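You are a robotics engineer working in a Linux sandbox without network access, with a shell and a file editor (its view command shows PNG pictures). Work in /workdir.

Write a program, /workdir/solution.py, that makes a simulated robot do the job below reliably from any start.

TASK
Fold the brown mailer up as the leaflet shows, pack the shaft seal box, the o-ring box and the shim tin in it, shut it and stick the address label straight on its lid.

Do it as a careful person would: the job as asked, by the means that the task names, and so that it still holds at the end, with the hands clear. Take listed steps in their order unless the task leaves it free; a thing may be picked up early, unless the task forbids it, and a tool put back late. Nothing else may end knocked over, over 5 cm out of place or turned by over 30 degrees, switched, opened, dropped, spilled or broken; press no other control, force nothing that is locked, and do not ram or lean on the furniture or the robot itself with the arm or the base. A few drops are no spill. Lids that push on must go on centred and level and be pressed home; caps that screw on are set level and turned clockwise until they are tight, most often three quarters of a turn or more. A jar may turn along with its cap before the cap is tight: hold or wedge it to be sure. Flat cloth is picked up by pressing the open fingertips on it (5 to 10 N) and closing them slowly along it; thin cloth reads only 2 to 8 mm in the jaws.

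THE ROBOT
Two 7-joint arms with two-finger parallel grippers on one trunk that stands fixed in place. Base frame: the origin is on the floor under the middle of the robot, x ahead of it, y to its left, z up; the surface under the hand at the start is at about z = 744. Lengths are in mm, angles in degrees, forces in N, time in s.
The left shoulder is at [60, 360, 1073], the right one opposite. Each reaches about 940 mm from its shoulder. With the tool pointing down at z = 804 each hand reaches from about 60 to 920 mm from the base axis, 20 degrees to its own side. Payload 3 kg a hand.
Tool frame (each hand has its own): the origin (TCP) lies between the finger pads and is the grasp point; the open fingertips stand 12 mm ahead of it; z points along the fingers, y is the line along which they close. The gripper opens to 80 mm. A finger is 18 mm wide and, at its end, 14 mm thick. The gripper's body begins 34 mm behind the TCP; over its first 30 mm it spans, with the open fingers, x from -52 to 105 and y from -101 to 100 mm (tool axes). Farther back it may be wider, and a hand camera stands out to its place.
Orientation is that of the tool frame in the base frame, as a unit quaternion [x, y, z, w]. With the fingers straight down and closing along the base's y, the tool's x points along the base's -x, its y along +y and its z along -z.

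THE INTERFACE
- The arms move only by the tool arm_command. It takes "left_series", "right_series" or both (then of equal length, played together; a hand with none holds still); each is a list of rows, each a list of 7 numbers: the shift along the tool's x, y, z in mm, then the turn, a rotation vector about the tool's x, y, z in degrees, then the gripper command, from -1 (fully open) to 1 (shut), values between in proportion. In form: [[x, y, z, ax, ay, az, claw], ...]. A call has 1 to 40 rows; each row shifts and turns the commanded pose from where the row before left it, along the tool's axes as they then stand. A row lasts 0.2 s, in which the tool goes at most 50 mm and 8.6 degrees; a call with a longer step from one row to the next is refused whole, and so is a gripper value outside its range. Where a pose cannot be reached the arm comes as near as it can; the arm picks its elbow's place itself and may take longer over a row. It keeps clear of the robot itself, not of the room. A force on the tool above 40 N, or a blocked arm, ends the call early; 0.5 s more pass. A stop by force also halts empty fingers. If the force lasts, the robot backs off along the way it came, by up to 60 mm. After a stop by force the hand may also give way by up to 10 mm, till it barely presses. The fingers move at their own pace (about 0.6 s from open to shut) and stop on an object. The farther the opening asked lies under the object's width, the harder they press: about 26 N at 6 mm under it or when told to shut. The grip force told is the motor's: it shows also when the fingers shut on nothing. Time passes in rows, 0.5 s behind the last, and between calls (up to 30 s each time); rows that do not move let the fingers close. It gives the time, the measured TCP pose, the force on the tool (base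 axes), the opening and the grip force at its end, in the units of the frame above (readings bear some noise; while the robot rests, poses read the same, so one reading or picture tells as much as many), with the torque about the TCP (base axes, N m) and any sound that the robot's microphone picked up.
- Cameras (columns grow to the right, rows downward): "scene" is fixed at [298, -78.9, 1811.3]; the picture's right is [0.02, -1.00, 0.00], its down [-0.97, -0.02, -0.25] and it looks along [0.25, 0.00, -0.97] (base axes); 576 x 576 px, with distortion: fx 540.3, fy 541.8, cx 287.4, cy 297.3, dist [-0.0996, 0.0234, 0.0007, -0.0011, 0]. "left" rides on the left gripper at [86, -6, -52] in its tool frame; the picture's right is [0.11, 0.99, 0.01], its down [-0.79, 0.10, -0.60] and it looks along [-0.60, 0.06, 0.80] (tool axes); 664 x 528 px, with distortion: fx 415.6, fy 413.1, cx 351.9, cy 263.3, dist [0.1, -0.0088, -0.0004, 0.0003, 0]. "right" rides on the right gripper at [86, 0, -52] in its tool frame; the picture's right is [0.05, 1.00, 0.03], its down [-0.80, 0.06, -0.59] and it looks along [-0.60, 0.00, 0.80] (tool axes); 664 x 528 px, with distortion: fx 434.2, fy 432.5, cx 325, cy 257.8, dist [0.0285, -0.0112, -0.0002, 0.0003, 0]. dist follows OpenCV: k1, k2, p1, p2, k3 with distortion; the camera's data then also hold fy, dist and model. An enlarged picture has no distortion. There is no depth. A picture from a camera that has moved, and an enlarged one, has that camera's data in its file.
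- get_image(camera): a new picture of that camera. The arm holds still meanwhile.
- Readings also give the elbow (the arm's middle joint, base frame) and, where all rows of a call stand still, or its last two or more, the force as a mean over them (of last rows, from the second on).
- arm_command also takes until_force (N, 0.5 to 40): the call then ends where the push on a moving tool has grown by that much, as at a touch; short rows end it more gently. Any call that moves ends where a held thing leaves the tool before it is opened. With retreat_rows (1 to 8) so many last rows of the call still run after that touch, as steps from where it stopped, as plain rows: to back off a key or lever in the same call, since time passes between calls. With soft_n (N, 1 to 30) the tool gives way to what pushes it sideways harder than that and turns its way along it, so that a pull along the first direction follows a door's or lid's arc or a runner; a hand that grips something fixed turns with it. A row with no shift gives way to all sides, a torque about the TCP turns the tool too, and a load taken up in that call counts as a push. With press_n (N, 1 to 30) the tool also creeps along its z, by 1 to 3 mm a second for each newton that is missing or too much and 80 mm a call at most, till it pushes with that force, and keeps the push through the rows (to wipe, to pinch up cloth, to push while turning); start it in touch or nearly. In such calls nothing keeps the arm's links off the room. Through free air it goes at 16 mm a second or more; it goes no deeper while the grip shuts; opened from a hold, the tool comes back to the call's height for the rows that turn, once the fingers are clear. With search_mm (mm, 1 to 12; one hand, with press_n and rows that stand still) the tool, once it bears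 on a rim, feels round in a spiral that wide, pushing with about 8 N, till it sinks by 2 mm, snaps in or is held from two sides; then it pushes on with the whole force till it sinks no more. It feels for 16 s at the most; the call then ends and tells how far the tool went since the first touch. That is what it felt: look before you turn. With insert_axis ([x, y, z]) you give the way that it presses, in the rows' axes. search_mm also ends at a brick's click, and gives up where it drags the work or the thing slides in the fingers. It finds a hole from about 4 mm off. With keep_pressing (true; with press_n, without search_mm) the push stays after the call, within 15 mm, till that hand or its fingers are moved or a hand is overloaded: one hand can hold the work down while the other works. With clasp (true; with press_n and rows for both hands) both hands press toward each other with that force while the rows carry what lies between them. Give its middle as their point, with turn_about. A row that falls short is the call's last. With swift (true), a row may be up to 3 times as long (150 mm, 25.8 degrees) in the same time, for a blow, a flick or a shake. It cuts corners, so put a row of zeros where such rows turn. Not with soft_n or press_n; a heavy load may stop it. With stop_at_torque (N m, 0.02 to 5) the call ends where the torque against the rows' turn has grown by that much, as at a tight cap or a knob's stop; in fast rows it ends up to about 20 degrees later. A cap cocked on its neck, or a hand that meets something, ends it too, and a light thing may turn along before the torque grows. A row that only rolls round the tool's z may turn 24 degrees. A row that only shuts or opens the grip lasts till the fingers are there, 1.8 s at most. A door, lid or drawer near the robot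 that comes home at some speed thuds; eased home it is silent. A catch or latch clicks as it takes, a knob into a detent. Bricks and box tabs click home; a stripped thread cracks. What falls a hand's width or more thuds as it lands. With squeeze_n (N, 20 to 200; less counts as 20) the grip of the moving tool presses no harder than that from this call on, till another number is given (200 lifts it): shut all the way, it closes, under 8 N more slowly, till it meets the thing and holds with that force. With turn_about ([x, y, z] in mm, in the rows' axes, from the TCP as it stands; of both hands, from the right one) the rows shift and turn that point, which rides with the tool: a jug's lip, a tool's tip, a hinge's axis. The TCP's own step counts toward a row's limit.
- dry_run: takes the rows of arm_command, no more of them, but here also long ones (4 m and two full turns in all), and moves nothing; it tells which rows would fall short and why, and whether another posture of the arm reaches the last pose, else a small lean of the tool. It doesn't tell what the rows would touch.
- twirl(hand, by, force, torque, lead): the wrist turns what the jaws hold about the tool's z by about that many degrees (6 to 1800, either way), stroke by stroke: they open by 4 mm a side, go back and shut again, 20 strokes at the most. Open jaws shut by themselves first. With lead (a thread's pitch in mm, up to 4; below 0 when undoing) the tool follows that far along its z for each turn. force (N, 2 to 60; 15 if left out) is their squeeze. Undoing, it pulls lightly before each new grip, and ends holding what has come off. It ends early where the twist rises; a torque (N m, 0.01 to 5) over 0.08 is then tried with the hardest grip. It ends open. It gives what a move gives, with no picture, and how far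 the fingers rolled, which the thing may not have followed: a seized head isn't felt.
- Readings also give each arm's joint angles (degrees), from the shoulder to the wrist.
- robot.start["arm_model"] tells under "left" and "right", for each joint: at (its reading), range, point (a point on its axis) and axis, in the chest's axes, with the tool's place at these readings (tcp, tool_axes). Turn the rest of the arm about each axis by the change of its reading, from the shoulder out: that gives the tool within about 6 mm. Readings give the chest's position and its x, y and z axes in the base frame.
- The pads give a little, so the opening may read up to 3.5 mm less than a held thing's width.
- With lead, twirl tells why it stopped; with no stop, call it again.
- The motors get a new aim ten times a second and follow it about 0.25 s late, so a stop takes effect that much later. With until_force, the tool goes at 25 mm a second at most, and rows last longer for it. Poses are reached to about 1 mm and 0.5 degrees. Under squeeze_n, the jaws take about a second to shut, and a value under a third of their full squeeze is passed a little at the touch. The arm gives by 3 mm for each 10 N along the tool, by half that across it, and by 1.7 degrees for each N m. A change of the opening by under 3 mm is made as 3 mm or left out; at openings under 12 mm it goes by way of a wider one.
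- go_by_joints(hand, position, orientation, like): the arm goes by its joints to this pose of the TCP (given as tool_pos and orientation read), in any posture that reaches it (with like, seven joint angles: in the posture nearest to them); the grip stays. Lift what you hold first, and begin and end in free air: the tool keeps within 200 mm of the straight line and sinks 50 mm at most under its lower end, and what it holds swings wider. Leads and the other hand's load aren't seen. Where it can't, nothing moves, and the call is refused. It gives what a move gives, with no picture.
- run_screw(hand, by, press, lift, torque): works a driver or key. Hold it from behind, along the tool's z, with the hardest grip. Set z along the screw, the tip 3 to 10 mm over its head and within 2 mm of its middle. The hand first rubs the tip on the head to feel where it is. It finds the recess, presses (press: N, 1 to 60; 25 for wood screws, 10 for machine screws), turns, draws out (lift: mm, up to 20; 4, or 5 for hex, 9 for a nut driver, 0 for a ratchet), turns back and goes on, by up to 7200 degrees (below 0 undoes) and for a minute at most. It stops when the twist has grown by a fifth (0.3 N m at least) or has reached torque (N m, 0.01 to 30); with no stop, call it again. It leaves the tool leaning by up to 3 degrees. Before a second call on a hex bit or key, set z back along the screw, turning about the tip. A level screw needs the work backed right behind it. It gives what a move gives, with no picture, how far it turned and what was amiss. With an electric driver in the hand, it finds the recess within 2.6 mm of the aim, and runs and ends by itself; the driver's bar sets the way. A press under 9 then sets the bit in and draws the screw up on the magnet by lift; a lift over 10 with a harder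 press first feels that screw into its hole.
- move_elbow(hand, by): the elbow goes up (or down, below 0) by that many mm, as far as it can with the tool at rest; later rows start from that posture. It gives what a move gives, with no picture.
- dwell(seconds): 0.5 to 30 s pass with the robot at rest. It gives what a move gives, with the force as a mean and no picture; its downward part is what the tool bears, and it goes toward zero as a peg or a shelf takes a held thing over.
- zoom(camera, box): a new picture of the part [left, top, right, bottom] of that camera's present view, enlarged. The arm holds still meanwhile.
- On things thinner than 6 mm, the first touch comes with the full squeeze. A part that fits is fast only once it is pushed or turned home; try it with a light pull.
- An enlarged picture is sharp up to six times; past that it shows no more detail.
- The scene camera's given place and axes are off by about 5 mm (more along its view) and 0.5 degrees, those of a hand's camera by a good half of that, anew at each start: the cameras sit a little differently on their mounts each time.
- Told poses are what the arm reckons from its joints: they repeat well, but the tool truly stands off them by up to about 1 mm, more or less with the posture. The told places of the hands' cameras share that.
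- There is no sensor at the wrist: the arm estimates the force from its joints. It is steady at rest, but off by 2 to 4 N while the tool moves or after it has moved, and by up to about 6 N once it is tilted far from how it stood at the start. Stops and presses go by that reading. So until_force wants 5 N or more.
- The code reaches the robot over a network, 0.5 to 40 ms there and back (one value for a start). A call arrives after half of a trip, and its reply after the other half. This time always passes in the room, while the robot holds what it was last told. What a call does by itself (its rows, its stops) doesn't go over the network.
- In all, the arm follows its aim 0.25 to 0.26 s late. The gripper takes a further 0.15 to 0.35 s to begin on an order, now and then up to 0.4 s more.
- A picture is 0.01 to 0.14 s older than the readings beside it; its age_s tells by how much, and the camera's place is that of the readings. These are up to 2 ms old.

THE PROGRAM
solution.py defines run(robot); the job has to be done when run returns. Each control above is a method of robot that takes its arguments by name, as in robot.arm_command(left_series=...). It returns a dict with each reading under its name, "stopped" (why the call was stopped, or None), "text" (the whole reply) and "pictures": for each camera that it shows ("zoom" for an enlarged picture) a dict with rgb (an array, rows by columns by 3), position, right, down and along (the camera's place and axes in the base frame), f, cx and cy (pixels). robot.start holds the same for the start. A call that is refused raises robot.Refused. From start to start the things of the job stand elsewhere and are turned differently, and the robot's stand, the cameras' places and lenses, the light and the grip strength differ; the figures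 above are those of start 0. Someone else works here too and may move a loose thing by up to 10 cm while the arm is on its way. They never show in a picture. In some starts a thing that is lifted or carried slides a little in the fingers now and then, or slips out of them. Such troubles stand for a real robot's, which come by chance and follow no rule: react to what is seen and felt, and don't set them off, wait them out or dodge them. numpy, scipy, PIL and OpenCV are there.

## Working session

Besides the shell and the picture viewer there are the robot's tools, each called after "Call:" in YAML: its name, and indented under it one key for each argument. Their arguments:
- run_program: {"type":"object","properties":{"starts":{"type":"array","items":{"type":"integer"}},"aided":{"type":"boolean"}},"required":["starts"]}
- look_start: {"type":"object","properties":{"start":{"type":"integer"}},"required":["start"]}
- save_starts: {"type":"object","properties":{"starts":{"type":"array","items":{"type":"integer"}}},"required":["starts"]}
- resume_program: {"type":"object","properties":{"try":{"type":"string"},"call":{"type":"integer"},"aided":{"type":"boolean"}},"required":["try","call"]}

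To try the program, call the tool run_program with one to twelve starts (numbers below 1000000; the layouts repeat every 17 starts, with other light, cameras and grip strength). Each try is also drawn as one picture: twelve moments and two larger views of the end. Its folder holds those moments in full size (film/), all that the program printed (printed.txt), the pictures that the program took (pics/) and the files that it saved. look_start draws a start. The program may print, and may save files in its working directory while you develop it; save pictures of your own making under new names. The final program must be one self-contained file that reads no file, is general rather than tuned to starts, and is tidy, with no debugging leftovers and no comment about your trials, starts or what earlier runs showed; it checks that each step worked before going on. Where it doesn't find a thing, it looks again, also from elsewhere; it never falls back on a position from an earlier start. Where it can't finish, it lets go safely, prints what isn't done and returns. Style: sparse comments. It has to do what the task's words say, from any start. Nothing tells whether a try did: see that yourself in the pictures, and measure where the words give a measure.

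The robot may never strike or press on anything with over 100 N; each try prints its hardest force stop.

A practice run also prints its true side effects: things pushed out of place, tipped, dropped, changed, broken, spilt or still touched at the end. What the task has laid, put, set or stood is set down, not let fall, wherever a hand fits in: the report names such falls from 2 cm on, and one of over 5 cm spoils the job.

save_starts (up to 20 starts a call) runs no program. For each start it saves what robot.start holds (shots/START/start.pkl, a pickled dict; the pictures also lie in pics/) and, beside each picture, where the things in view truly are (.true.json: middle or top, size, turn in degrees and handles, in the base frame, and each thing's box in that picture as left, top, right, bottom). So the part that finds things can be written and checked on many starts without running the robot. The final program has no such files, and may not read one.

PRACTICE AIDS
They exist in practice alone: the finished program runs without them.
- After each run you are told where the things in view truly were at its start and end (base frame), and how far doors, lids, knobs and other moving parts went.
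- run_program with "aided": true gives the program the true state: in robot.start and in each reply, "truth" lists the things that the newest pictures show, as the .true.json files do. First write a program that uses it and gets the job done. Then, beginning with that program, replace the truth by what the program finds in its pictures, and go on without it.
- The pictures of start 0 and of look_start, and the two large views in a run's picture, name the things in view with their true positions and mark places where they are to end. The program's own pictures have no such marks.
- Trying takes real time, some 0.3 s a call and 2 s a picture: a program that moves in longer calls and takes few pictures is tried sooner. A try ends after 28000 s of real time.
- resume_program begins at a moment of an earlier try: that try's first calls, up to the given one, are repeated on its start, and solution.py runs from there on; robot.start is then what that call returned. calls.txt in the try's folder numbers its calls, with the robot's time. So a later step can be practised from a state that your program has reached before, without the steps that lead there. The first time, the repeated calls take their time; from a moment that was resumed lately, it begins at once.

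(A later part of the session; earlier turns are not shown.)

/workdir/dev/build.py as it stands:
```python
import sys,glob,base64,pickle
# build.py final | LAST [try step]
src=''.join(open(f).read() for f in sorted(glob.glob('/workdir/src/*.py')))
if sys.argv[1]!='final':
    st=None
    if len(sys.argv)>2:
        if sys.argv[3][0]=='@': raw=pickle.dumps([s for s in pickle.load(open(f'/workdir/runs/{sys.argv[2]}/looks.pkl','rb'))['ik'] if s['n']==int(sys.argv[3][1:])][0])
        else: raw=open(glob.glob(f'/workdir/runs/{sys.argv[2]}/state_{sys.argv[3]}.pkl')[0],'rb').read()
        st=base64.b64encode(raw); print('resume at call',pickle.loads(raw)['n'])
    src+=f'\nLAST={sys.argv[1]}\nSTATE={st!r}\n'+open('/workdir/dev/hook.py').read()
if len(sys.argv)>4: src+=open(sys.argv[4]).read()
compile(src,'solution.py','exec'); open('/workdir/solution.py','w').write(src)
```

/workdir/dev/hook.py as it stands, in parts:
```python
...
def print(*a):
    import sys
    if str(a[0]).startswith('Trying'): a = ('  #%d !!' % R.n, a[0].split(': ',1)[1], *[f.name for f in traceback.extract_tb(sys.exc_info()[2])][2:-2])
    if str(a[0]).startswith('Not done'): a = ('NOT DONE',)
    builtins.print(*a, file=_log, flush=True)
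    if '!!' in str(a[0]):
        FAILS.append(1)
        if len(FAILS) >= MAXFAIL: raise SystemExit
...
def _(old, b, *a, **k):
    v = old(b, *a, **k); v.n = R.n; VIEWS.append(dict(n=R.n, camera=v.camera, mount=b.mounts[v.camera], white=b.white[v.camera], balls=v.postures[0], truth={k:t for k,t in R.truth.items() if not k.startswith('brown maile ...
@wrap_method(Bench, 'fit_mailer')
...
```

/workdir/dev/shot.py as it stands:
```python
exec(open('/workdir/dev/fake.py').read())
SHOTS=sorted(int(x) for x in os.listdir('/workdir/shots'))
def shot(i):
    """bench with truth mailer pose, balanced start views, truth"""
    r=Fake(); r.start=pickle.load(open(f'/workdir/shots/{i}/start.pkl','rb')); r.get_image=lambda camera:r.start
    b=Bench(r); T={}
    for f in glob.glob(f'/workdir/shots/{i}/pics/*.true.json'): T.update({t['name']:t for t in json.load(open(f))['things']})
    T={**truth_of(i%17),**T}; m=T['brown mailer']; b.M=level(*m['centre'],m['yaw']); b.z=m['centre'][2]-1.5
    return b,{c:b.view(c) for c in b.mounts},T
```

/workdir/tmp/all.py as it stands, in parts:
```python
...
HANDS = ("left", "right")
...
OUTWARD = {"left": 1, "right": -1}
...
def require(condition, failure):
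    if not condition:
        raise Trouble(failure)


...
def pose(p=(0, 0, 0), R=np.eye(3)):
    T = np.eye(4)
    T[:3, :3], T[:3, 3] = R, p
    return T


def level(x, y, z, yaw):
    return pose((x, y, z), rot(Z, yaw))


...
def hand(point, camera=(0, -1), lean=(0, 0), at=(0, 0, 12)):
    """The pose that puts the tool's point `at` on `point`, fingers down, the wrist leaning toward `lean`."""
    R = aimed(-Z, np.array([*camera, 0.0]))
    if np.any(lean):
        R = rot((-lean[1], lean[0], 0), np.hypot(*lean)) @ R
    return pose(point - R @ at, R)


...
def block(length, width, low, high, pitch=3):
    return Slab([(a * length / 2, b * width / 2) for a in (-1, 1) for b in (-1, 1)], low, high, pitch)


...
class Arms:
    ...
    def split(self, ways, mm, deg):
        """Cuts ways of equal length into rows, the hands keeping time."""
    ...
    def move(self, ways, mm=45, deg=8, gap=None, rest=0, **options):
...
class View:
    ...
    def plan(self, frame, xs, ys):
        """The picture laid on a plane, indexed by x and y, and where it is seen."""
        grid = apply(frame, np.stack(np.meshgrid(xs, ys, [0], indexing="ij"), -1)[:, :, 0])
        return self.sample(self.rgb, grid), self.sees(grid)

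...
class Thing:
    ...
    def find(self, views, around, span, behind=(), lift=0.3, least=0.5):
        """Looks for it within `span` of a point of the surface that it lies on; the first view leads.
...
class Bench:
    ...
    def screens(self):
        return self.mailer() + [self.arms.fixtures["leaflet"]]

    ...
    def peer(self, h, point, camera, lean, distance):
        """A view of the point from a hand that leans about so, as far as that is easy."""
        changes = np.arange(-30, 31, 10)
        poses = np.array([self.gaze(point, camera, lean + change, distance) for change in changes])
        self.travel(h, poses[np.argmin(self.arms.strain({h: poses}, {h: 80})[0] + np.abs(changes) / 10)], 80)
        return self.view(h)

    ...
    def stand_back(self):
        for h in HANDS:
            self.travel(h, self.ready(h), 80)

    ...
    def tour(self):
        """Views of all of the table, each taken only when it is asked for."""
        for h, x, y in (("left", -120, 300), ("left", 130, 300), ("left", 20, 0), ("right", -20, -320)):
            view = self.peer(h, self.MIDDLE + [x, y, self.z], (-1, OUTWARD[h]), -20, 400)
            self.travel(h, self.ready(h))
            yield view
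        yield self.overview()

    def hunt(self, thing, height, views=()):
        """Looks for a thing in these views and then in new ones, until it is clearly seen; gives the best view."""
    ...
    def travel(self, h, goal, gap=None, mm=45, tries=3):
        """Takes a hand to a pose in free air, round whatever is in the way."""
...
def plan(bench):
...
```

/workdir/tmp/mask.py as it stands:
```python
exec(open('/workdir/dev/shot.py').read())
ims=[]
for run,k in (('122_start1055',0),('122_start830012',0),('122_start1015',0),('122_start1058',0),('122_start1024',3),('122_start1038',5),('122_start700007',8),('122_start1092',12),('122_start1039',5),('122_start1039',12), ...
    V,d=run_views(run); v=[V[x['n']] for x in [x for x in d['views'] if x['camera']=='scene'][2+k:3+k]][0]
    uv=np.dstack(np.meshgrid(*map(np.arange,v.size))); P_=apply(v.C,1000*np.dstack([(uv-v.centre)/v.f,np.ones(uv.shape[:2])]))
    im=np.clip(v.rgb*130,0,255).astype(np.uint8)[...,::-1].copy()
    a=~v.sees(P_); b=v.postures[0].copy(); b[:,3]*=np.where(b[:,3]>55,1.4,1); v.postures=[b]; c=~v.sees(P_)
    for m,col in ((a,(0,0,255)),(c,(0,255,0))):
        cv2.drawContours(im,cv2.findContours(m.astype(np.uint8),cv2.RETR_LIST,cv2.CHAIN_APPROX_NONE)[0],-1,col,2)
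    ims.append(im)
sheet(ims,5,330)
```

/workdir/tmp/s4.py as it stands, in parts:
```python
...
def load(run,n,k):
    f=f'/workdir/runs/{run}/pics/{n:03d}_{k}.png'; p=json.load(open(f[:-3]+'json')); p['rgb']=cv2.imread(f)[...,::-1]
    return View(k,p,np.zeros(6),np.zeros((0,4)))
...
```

View /workdir/tmp/a.png

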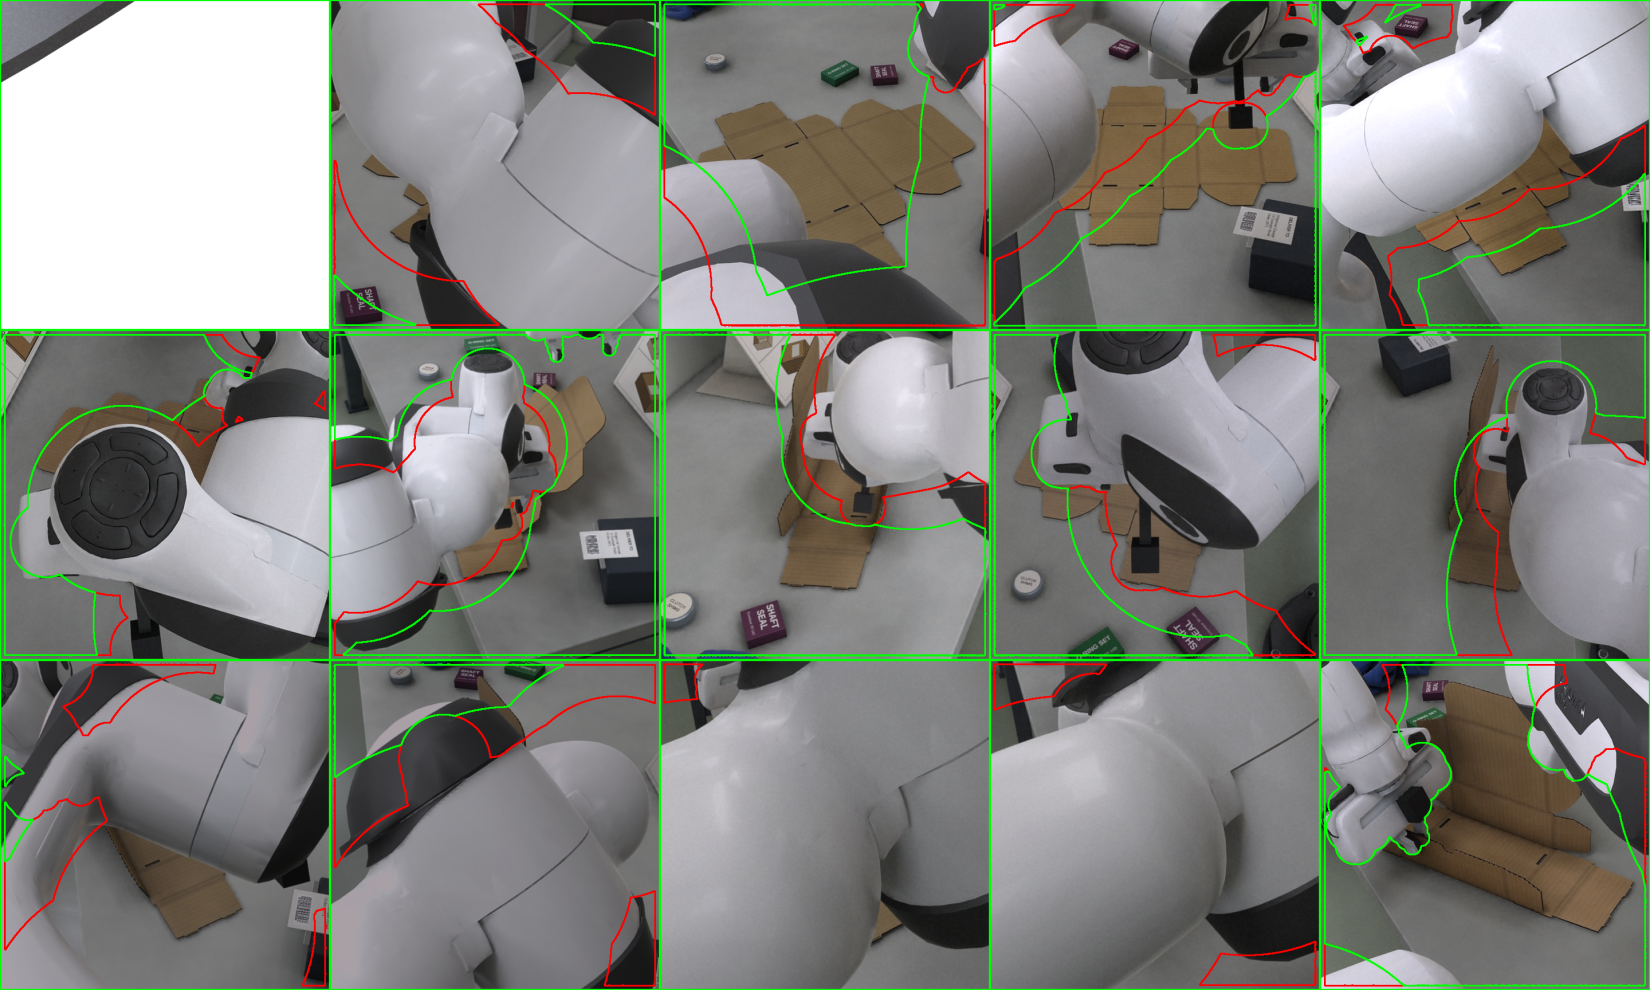

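```bash
cd /workdir && cp -r src tmp/src_before_side && dev/ed <<'EOF'
@@@
        self.camera, self.postures = camera, [balls]
        axes
===
        away = np.linalg.norm(balls[:, :3] - picture["position"], axis=1)
        if camera == "scene":  # the balls fit the arms only roughly, which shows near the lens
            balls = np.c_[balls[:, :3], balls[:, 3] + (450 - away).clip(0) / 6]
        self.camera, self.postures = camera, [balls[away > 30]]
        axes
@@@
            hidden &= (rays @ centres[tangent > 0].T > np.sqrt(tangent[tangent > 0])).any(-1)
===
            hidden &= (rays @ centres.T > np.sqrt(tangent.clip(0))).any(-1)
@@@
        for h in HANDS:
            s = OUTWARD[h]
            self.travel(h, hand((480, 480 * s, 1070), (-0.8, 0.6 * s)))
        self.arms.move({h: [hand((200, 760 * s, 1070), (-0.34, 0.94 * s))] for h, s in OUTWARD.items()})
        view = self.view("scene")
        self.arms.move({h: [hand((480, 480 * s, 1070), (-0.5, 0.87 * s))] for h, s in OUTWARD.items()})
        return view
===
        """A scene view with the arms swung out, except for one that would come before the lens."""
        sides = {h: s for h, s in OUTWARD.items() if np.linalg.norm(self.scene.C[:3, 3] - (200, 760 * s, 1310)) > 500}
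        for h, s in sides.items():
            self.travel(h, hand((480, 480 * s, 1070), (-0.8, 0.6 * s)))
        self.arms.move({h: [hand((200, 760 * s, 1070), (-0.34, 0.94 * s))] for h, s in sides.items()})
        view = self.view("scene")
        self.arms.move({h: [hand((480, 480 * s, 1070), (-0.5, 0.87 * s))] for h, s in sides.items()})
        for h in set(HANDS) - set(sides):
            self.travel(h, hand((480, 480 * OUTWARD[h], 1070), (-0.8, 0.6 * OUTWARD[h])))
        return view
@@@
        view = self.hunt(self.label, 75, [wide])
        ends = [view.plan(self.label.T, np.arange(-40, 41, 5), way * np.arange(55, 90, 5))[0] for way in (1, -1)]
        if np.median(ends[0]) > np.median(ends[1]):
            self.label.T = self.label.T @ level(0, 0, 0, 180)
        self.note_feeder()
        self.first_places = [part.T for part in self.parts]

    def note_feeder(self):
        self.arms.fixtures["feeder"] = (block(122, 122, -75, 2, 50), self.label.T @ pose(39 * Y))
        self.arms.fixtures["label"] = (block(60, 85, -5, 2, 50), self.label.T)
===
        self.first_places = [part.T for part in self.parts]
        self.hunt(self.label, 75, [wide])
        self.measure_label()
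        self.stand_back()

    def measure_label(self):
        """Measures the label on its feeder, whose dark top lies beyond the label's head."""
        label, was = self.label, self.label.T[:3, 3]
        views = [self.peer("right", was, camera, 0, 230) for camera in ((0, -1), (-1, -0.5))]
        require(label.find(views, was, (170, 170), lift=3), "the label is not on its feeder")
        head, foot = (np.mean([view.plan(label.T, np.arange(-50, 51, 5), way * np.arange(50, 90, 5))[0]
                               for view in views]) for way in (1, -1))
        if head > foot:
            label.T = label.T @ level(0, 0, 0, 180)
        self.arms.fixtures["feeder"] = (block(122, 122, -75, 2, 50), label.T @ pose(39 * Y))
        self.arms.fixtures["label"] = (block(60, 85, -5, 2, 50), label.T)
@@@
        """Looks for a thing in these views and then in new ones, until it is clearly seen; gives the best view."""
        middle, best, found = self.MIDDLE + (self.z + height) * Z, 0.5, None
        for view in itertools.chain(views, self.tour()):
            if share := thing.find([view], middle, self.SPAN, self.screens(), least=best):
                best, found = share, view
            if best > 0.75:
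                break
        require(found, f"the {thing.name} is not found")
        return found
===
        """Looks for a thing in these views and then in new ones, until it is clearly seen."""
        middle, best = self.MIDDLE + (self.z + height) * Z, 0.5
        for view in itertools.chain(views, self.tour()):
            best = max(best, thing.find([view], middle, self.SPAN, self.screens(), least=best))
            if best > 0.75:
                break
        require(best > 0.5, f"the {thing.name} is not found")
@@@
    views = [bench.peer("right", before[:3, 3], camera, 0, 230) for camera in ((0, -1), (-1, -0.5))]
    require(label.find(views, before[:3, 3], (170, 170), lift=3), "the label is not on its feeder")
    if label.T[:3, 0] @ before[:3, 0] < 0:
        label.T = label.T @ level(0, 0, 0, 180)
    bench.note_feeder()
===
    bench.measure_label()
EOF
grep -n "note_feeder" -r src dev/*.py tmp/*.py | head; grep -n "hunt(" src/*.py
sed -i 's/a=~v.sees(P_); b=v.postures.*$/a=c=~v.sees(P_)/' tmp/mask.py; OMP_NUM_THREADS=1 python3 tmp/mask.py
```

```text
dev/fake.py:21:    t=T['address label']; b.label.T=level(*t['centre'],t['yaw']); b.note_feeder(); b.first_places=[p.T for p in b.parts]
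tmp/all.py:1318:        self.note_feeder()
tmp/all.py:1321:    def note_feeder(self):
tmp/all.py:1918:    bench.note_feeder()
tmp/final_103.py:1296:        self.note_feeder()
tmp/final_103.py:1299:    def note_feeder(self):
tmp/final_103.py:1880:    bench.note_feeder()
tmp/final_104.py:1296:        self.note_feeder()
tmp/final_104.py:1299:    def note_feeder(self):
tmp/final_104.py:1880:    bench.note_feeder()
src/e_bench.py:191:            self.hunt(part, 0, self.bare)
src/e_bench.py:193:        self.hunt(self.label, 75, [wide])
src/e_bench.py:255:    def hunt(self, thing, height, views=()):
src/e_bench.py:391:                self.hunt(part, 0)
```

View /workdir/tmp/a.png

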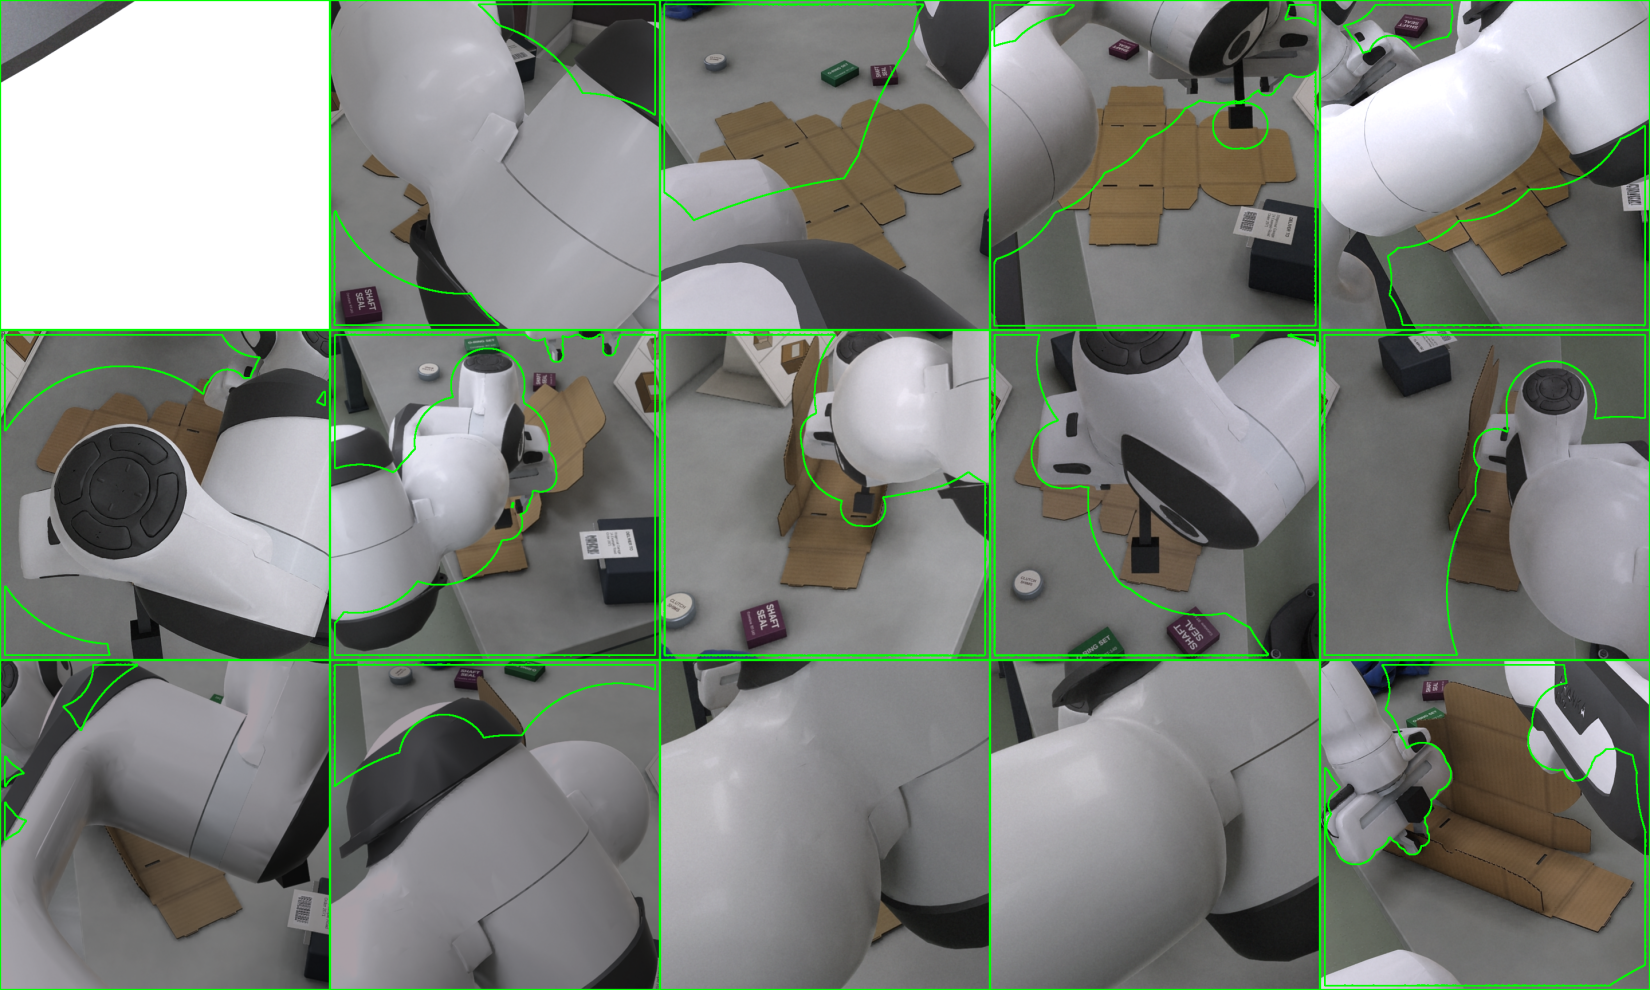

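```bash
cd /workdir && dev/ed <<'EOF'
@@@
        self.arms.move({h: [hand((480, 480 * s, 1070), (-0.5, 0.87 * s))] for h, s in sides.items()})
        for h in set(HANDS) - set(sides):
            self.travel(h, hand((480, 480 * OUTWARD[h], 1070), (-0.8, 0.6 * OUTWARD[h])))
===
        for h, s in OUTWARD.items():
            self.travel(h, hand((480, 480 * s, 1070), (-0.5, 0.87 * s)))
EOF
sed -i 's/b.note_feeder();/b.arms.fixtures.update(feeder=(block(122, 122, -75, 2, 50), b.label.T @ pose(39 * Y)),label=(block(60, 85, -5, 2, 50), b.label.T));/' dev/fake.py
sed -i 's/balls=v.postures\[0\]/balls=np.vstack([b.arms.balls(h)[0] for h in HANDS])/' dev/hook.py
python3 dev/build.py 13 && python3 -c "import solution" && diff -r tmp/src_before_side src
python3 - <<'EOF'
import pickle,glob,numpy as np
for f in sorted(glob.glob('/workdir/shots/*/start.pkl')):
    p=np.array(pickle.load(open(f,'rb'))['pictures']['scene']['position'])
    d=min(np.linalg.norm(p-(200,760*s,1310)) for s in (1,-1))
    if d<700: print(f.split('/')[-2],p,round(d))
EOF
```

```text
diff -r tmp/src_before_side/c_vision.py src/c_vision.py
41c41,44
<         self.camera, self.postures = camera, [balls]
---
>         away = np.linalg.norm(balls[:, :3] - picture["position"], axis=1)
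>         if camera == "scene":  # the balls fit the arms only roughly, which shows near the lens
>             balls = np.c_[balls[:, :3], balls[:, 3] + (450 - away).clip(0) / 6]
>         self.camera, self.postures = camera, [balls[away > 30]]
75c78
<             hidden &= (rays @ centres[tangent > 0].T > np.sqrt(tangent[tangent > 0])).any(-1)
---
>             hidden &= (rays @ centres.T > np.sqrt(tangent.clip(0))).any(-1)
diff -r tmp/src_before_side/e_bench.py src/e_bench.py
100,101c100,102
<         for h in HANDS:
<             s = OUTWARD[h]
---
>         """A scene view with the arms swung out, except for one that would come before the lens."""
>         sides = {h: s for h, s in OUTWARD.items() if np.linalg.norm(self.scene.C[:3, 3] - (200, 760 * s, 1310)) > 500}
>         for h, s in sides.items():
103c104
<         self.arms.move({h: [hand((200, 760 * s, 1070), (-0.34, 0.94 * s))] for h, s in OUTWARD.items()})
---
>         self.arms.move({h: [hand((200, 760 * s, 1070), (-0.34, 0.94 * s))] for h, s in sides.items()})
105c106,107
<         self.arms.move({h: [hand((480, 480 * s, 1070), (-0.5, 0.87 * s))] for h, s in OUTWARD.items()})
---
>         for h, s in OUTWARD.items():
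>             self.travel(h, hand((480, 480 * s, 1070), (-0.5, 0.87 * s)))
189,193d190
<         view = self.hunt(self.label, 75, [wide])
<         ends = [view.plan(self.label.T, np.arange(-40, 41, 5), way * np.arange(55, 90, 5))[0] for way in (1, -1)]
<         if np.median(ends[0]) > np.median(ends[1]):
<             self.label.T = self.label.T @ level(0, 0, 0, 180)
<         self.note_feeder()
194a192,194
>         self.hunt(self.label, 75, [wide])
>         self.measure_label()
>         self.stand_back()
196,198c196,206
<     def note_feeder(self):
<         self.arms.fixtures["feeder"] = (block(122, 122, -75, 2, 50), self.label.T @ pose(39 * Y))
<         self.arms.fixtures["label"] = (block(60, 85, -5, 2, 50), self.label.T)
---
>     def measure_label(self):
>         """Measures the label on its feeder, whose dark top lies beyond the label's head."""
>         label, was = self.label, self.label.T[:3, 3]
>         views = [self.peer("right", was, camera, 0, 230) for camera in ((0, -1), (-1, -0.5))]
>         require(label.find(views, was, (170, 170), lift=3), "the label is not on its feeder")
>         head, foot = (np.mean([view.plan(label.T, np.arange(-50, 51, 5), way * np.arange(50, 90, 5))[0]
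>                                for view in views]) for way in (1, -1))
>         if head > foot:
>             label.T = label.T @ level(0, 0, 0, 180)
>         self.arms.fixtures["feeder"] = (block(122, 122, -75, 2, 50), label.T @ pose(39 * Y))
>         self.arms.fixtures["label"] = (block(60, 85, -5, 2, 50), label.T)
247,248c255,256
<         """Looks for a thing in these views and then in new ones, until it is clearly seen; gives the best view."""
<         middle, best, found = self.MIDDLE + (self.z + height) * Z, 0.5, None
---
>         """Looks for a thing in these views and then in new ones, until it is clearly seen."""
>         middle, best = self.MIDDLE + (self.z + height) * Z, 0.5
250,251c258
<             if share := thing.find([view], middle, self.SPAN, self.screens(), least=best):
<                 best, found = share, view
---
>             best = max(best, thing.find([view], middle, self.SPAN, self.screens(), least=best))
254,255c261
<         require(found, f"the {thing.name} is not found")
<         return found
---
>         require(best > 0.5, f"the {thing.name} is not found")
diff -r tmp/src_before_side/f_job.py src/f_job.py
264,268c264
<     views = [bench.peer("right", before[:3, 3], camera, 0, 230) for camera in ((0, -1), (-1, -0.5))]
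<     require(label.find(views, before[:3, 3], (170, 170), lift=3), "the label is not on its feeder")
<     if label.T[:3, 0] @ before[:3, 0] < 0:
<         label.T = label.T @ level(0, 0, 0, 180)
<     bench.note_feeder()
---
>     bench.measure_label()
1000 [ 209.7 -627.4 1331.1] 135
1002 [ 406.4  260.2 1730.5] 685
1015 [  -2.3 -658.7 1382.2] 237
1024 [   8.2 -909.5 1625.3] 398
1031 [ 325.4  262.6 1780.9] 696
1038 [ 406.8  682.6 1554.4] 329
1039 [ 368.3  720.3 1518.2] 271
1040 [ 230.8 -642.7 1579.7] 296
1055 [  84.2 -743.3 1286.4] 119
1058 [  219.9 -1027.   1549. ] 359
1075 [ 242.8  301.4 1728. ] 622
1080 [ 256.1 -623.3 1508. ] 247
1082 [ 308.   410.3 1887.9] 684
1085 [ 351.7 -221.  1705.3] 685
1092 [  72.4 1020.4 1524.9] 361
20 [ 190.8  259.2 1792.7] 696
700001 [ 398.   295.  1768.2] 682
700003 [ 423.5  340.7 1784.9] 672
700004 [  38.  -629.5 1454.1] 253
9 [ 318.1  307.7 1754.7] 645
```

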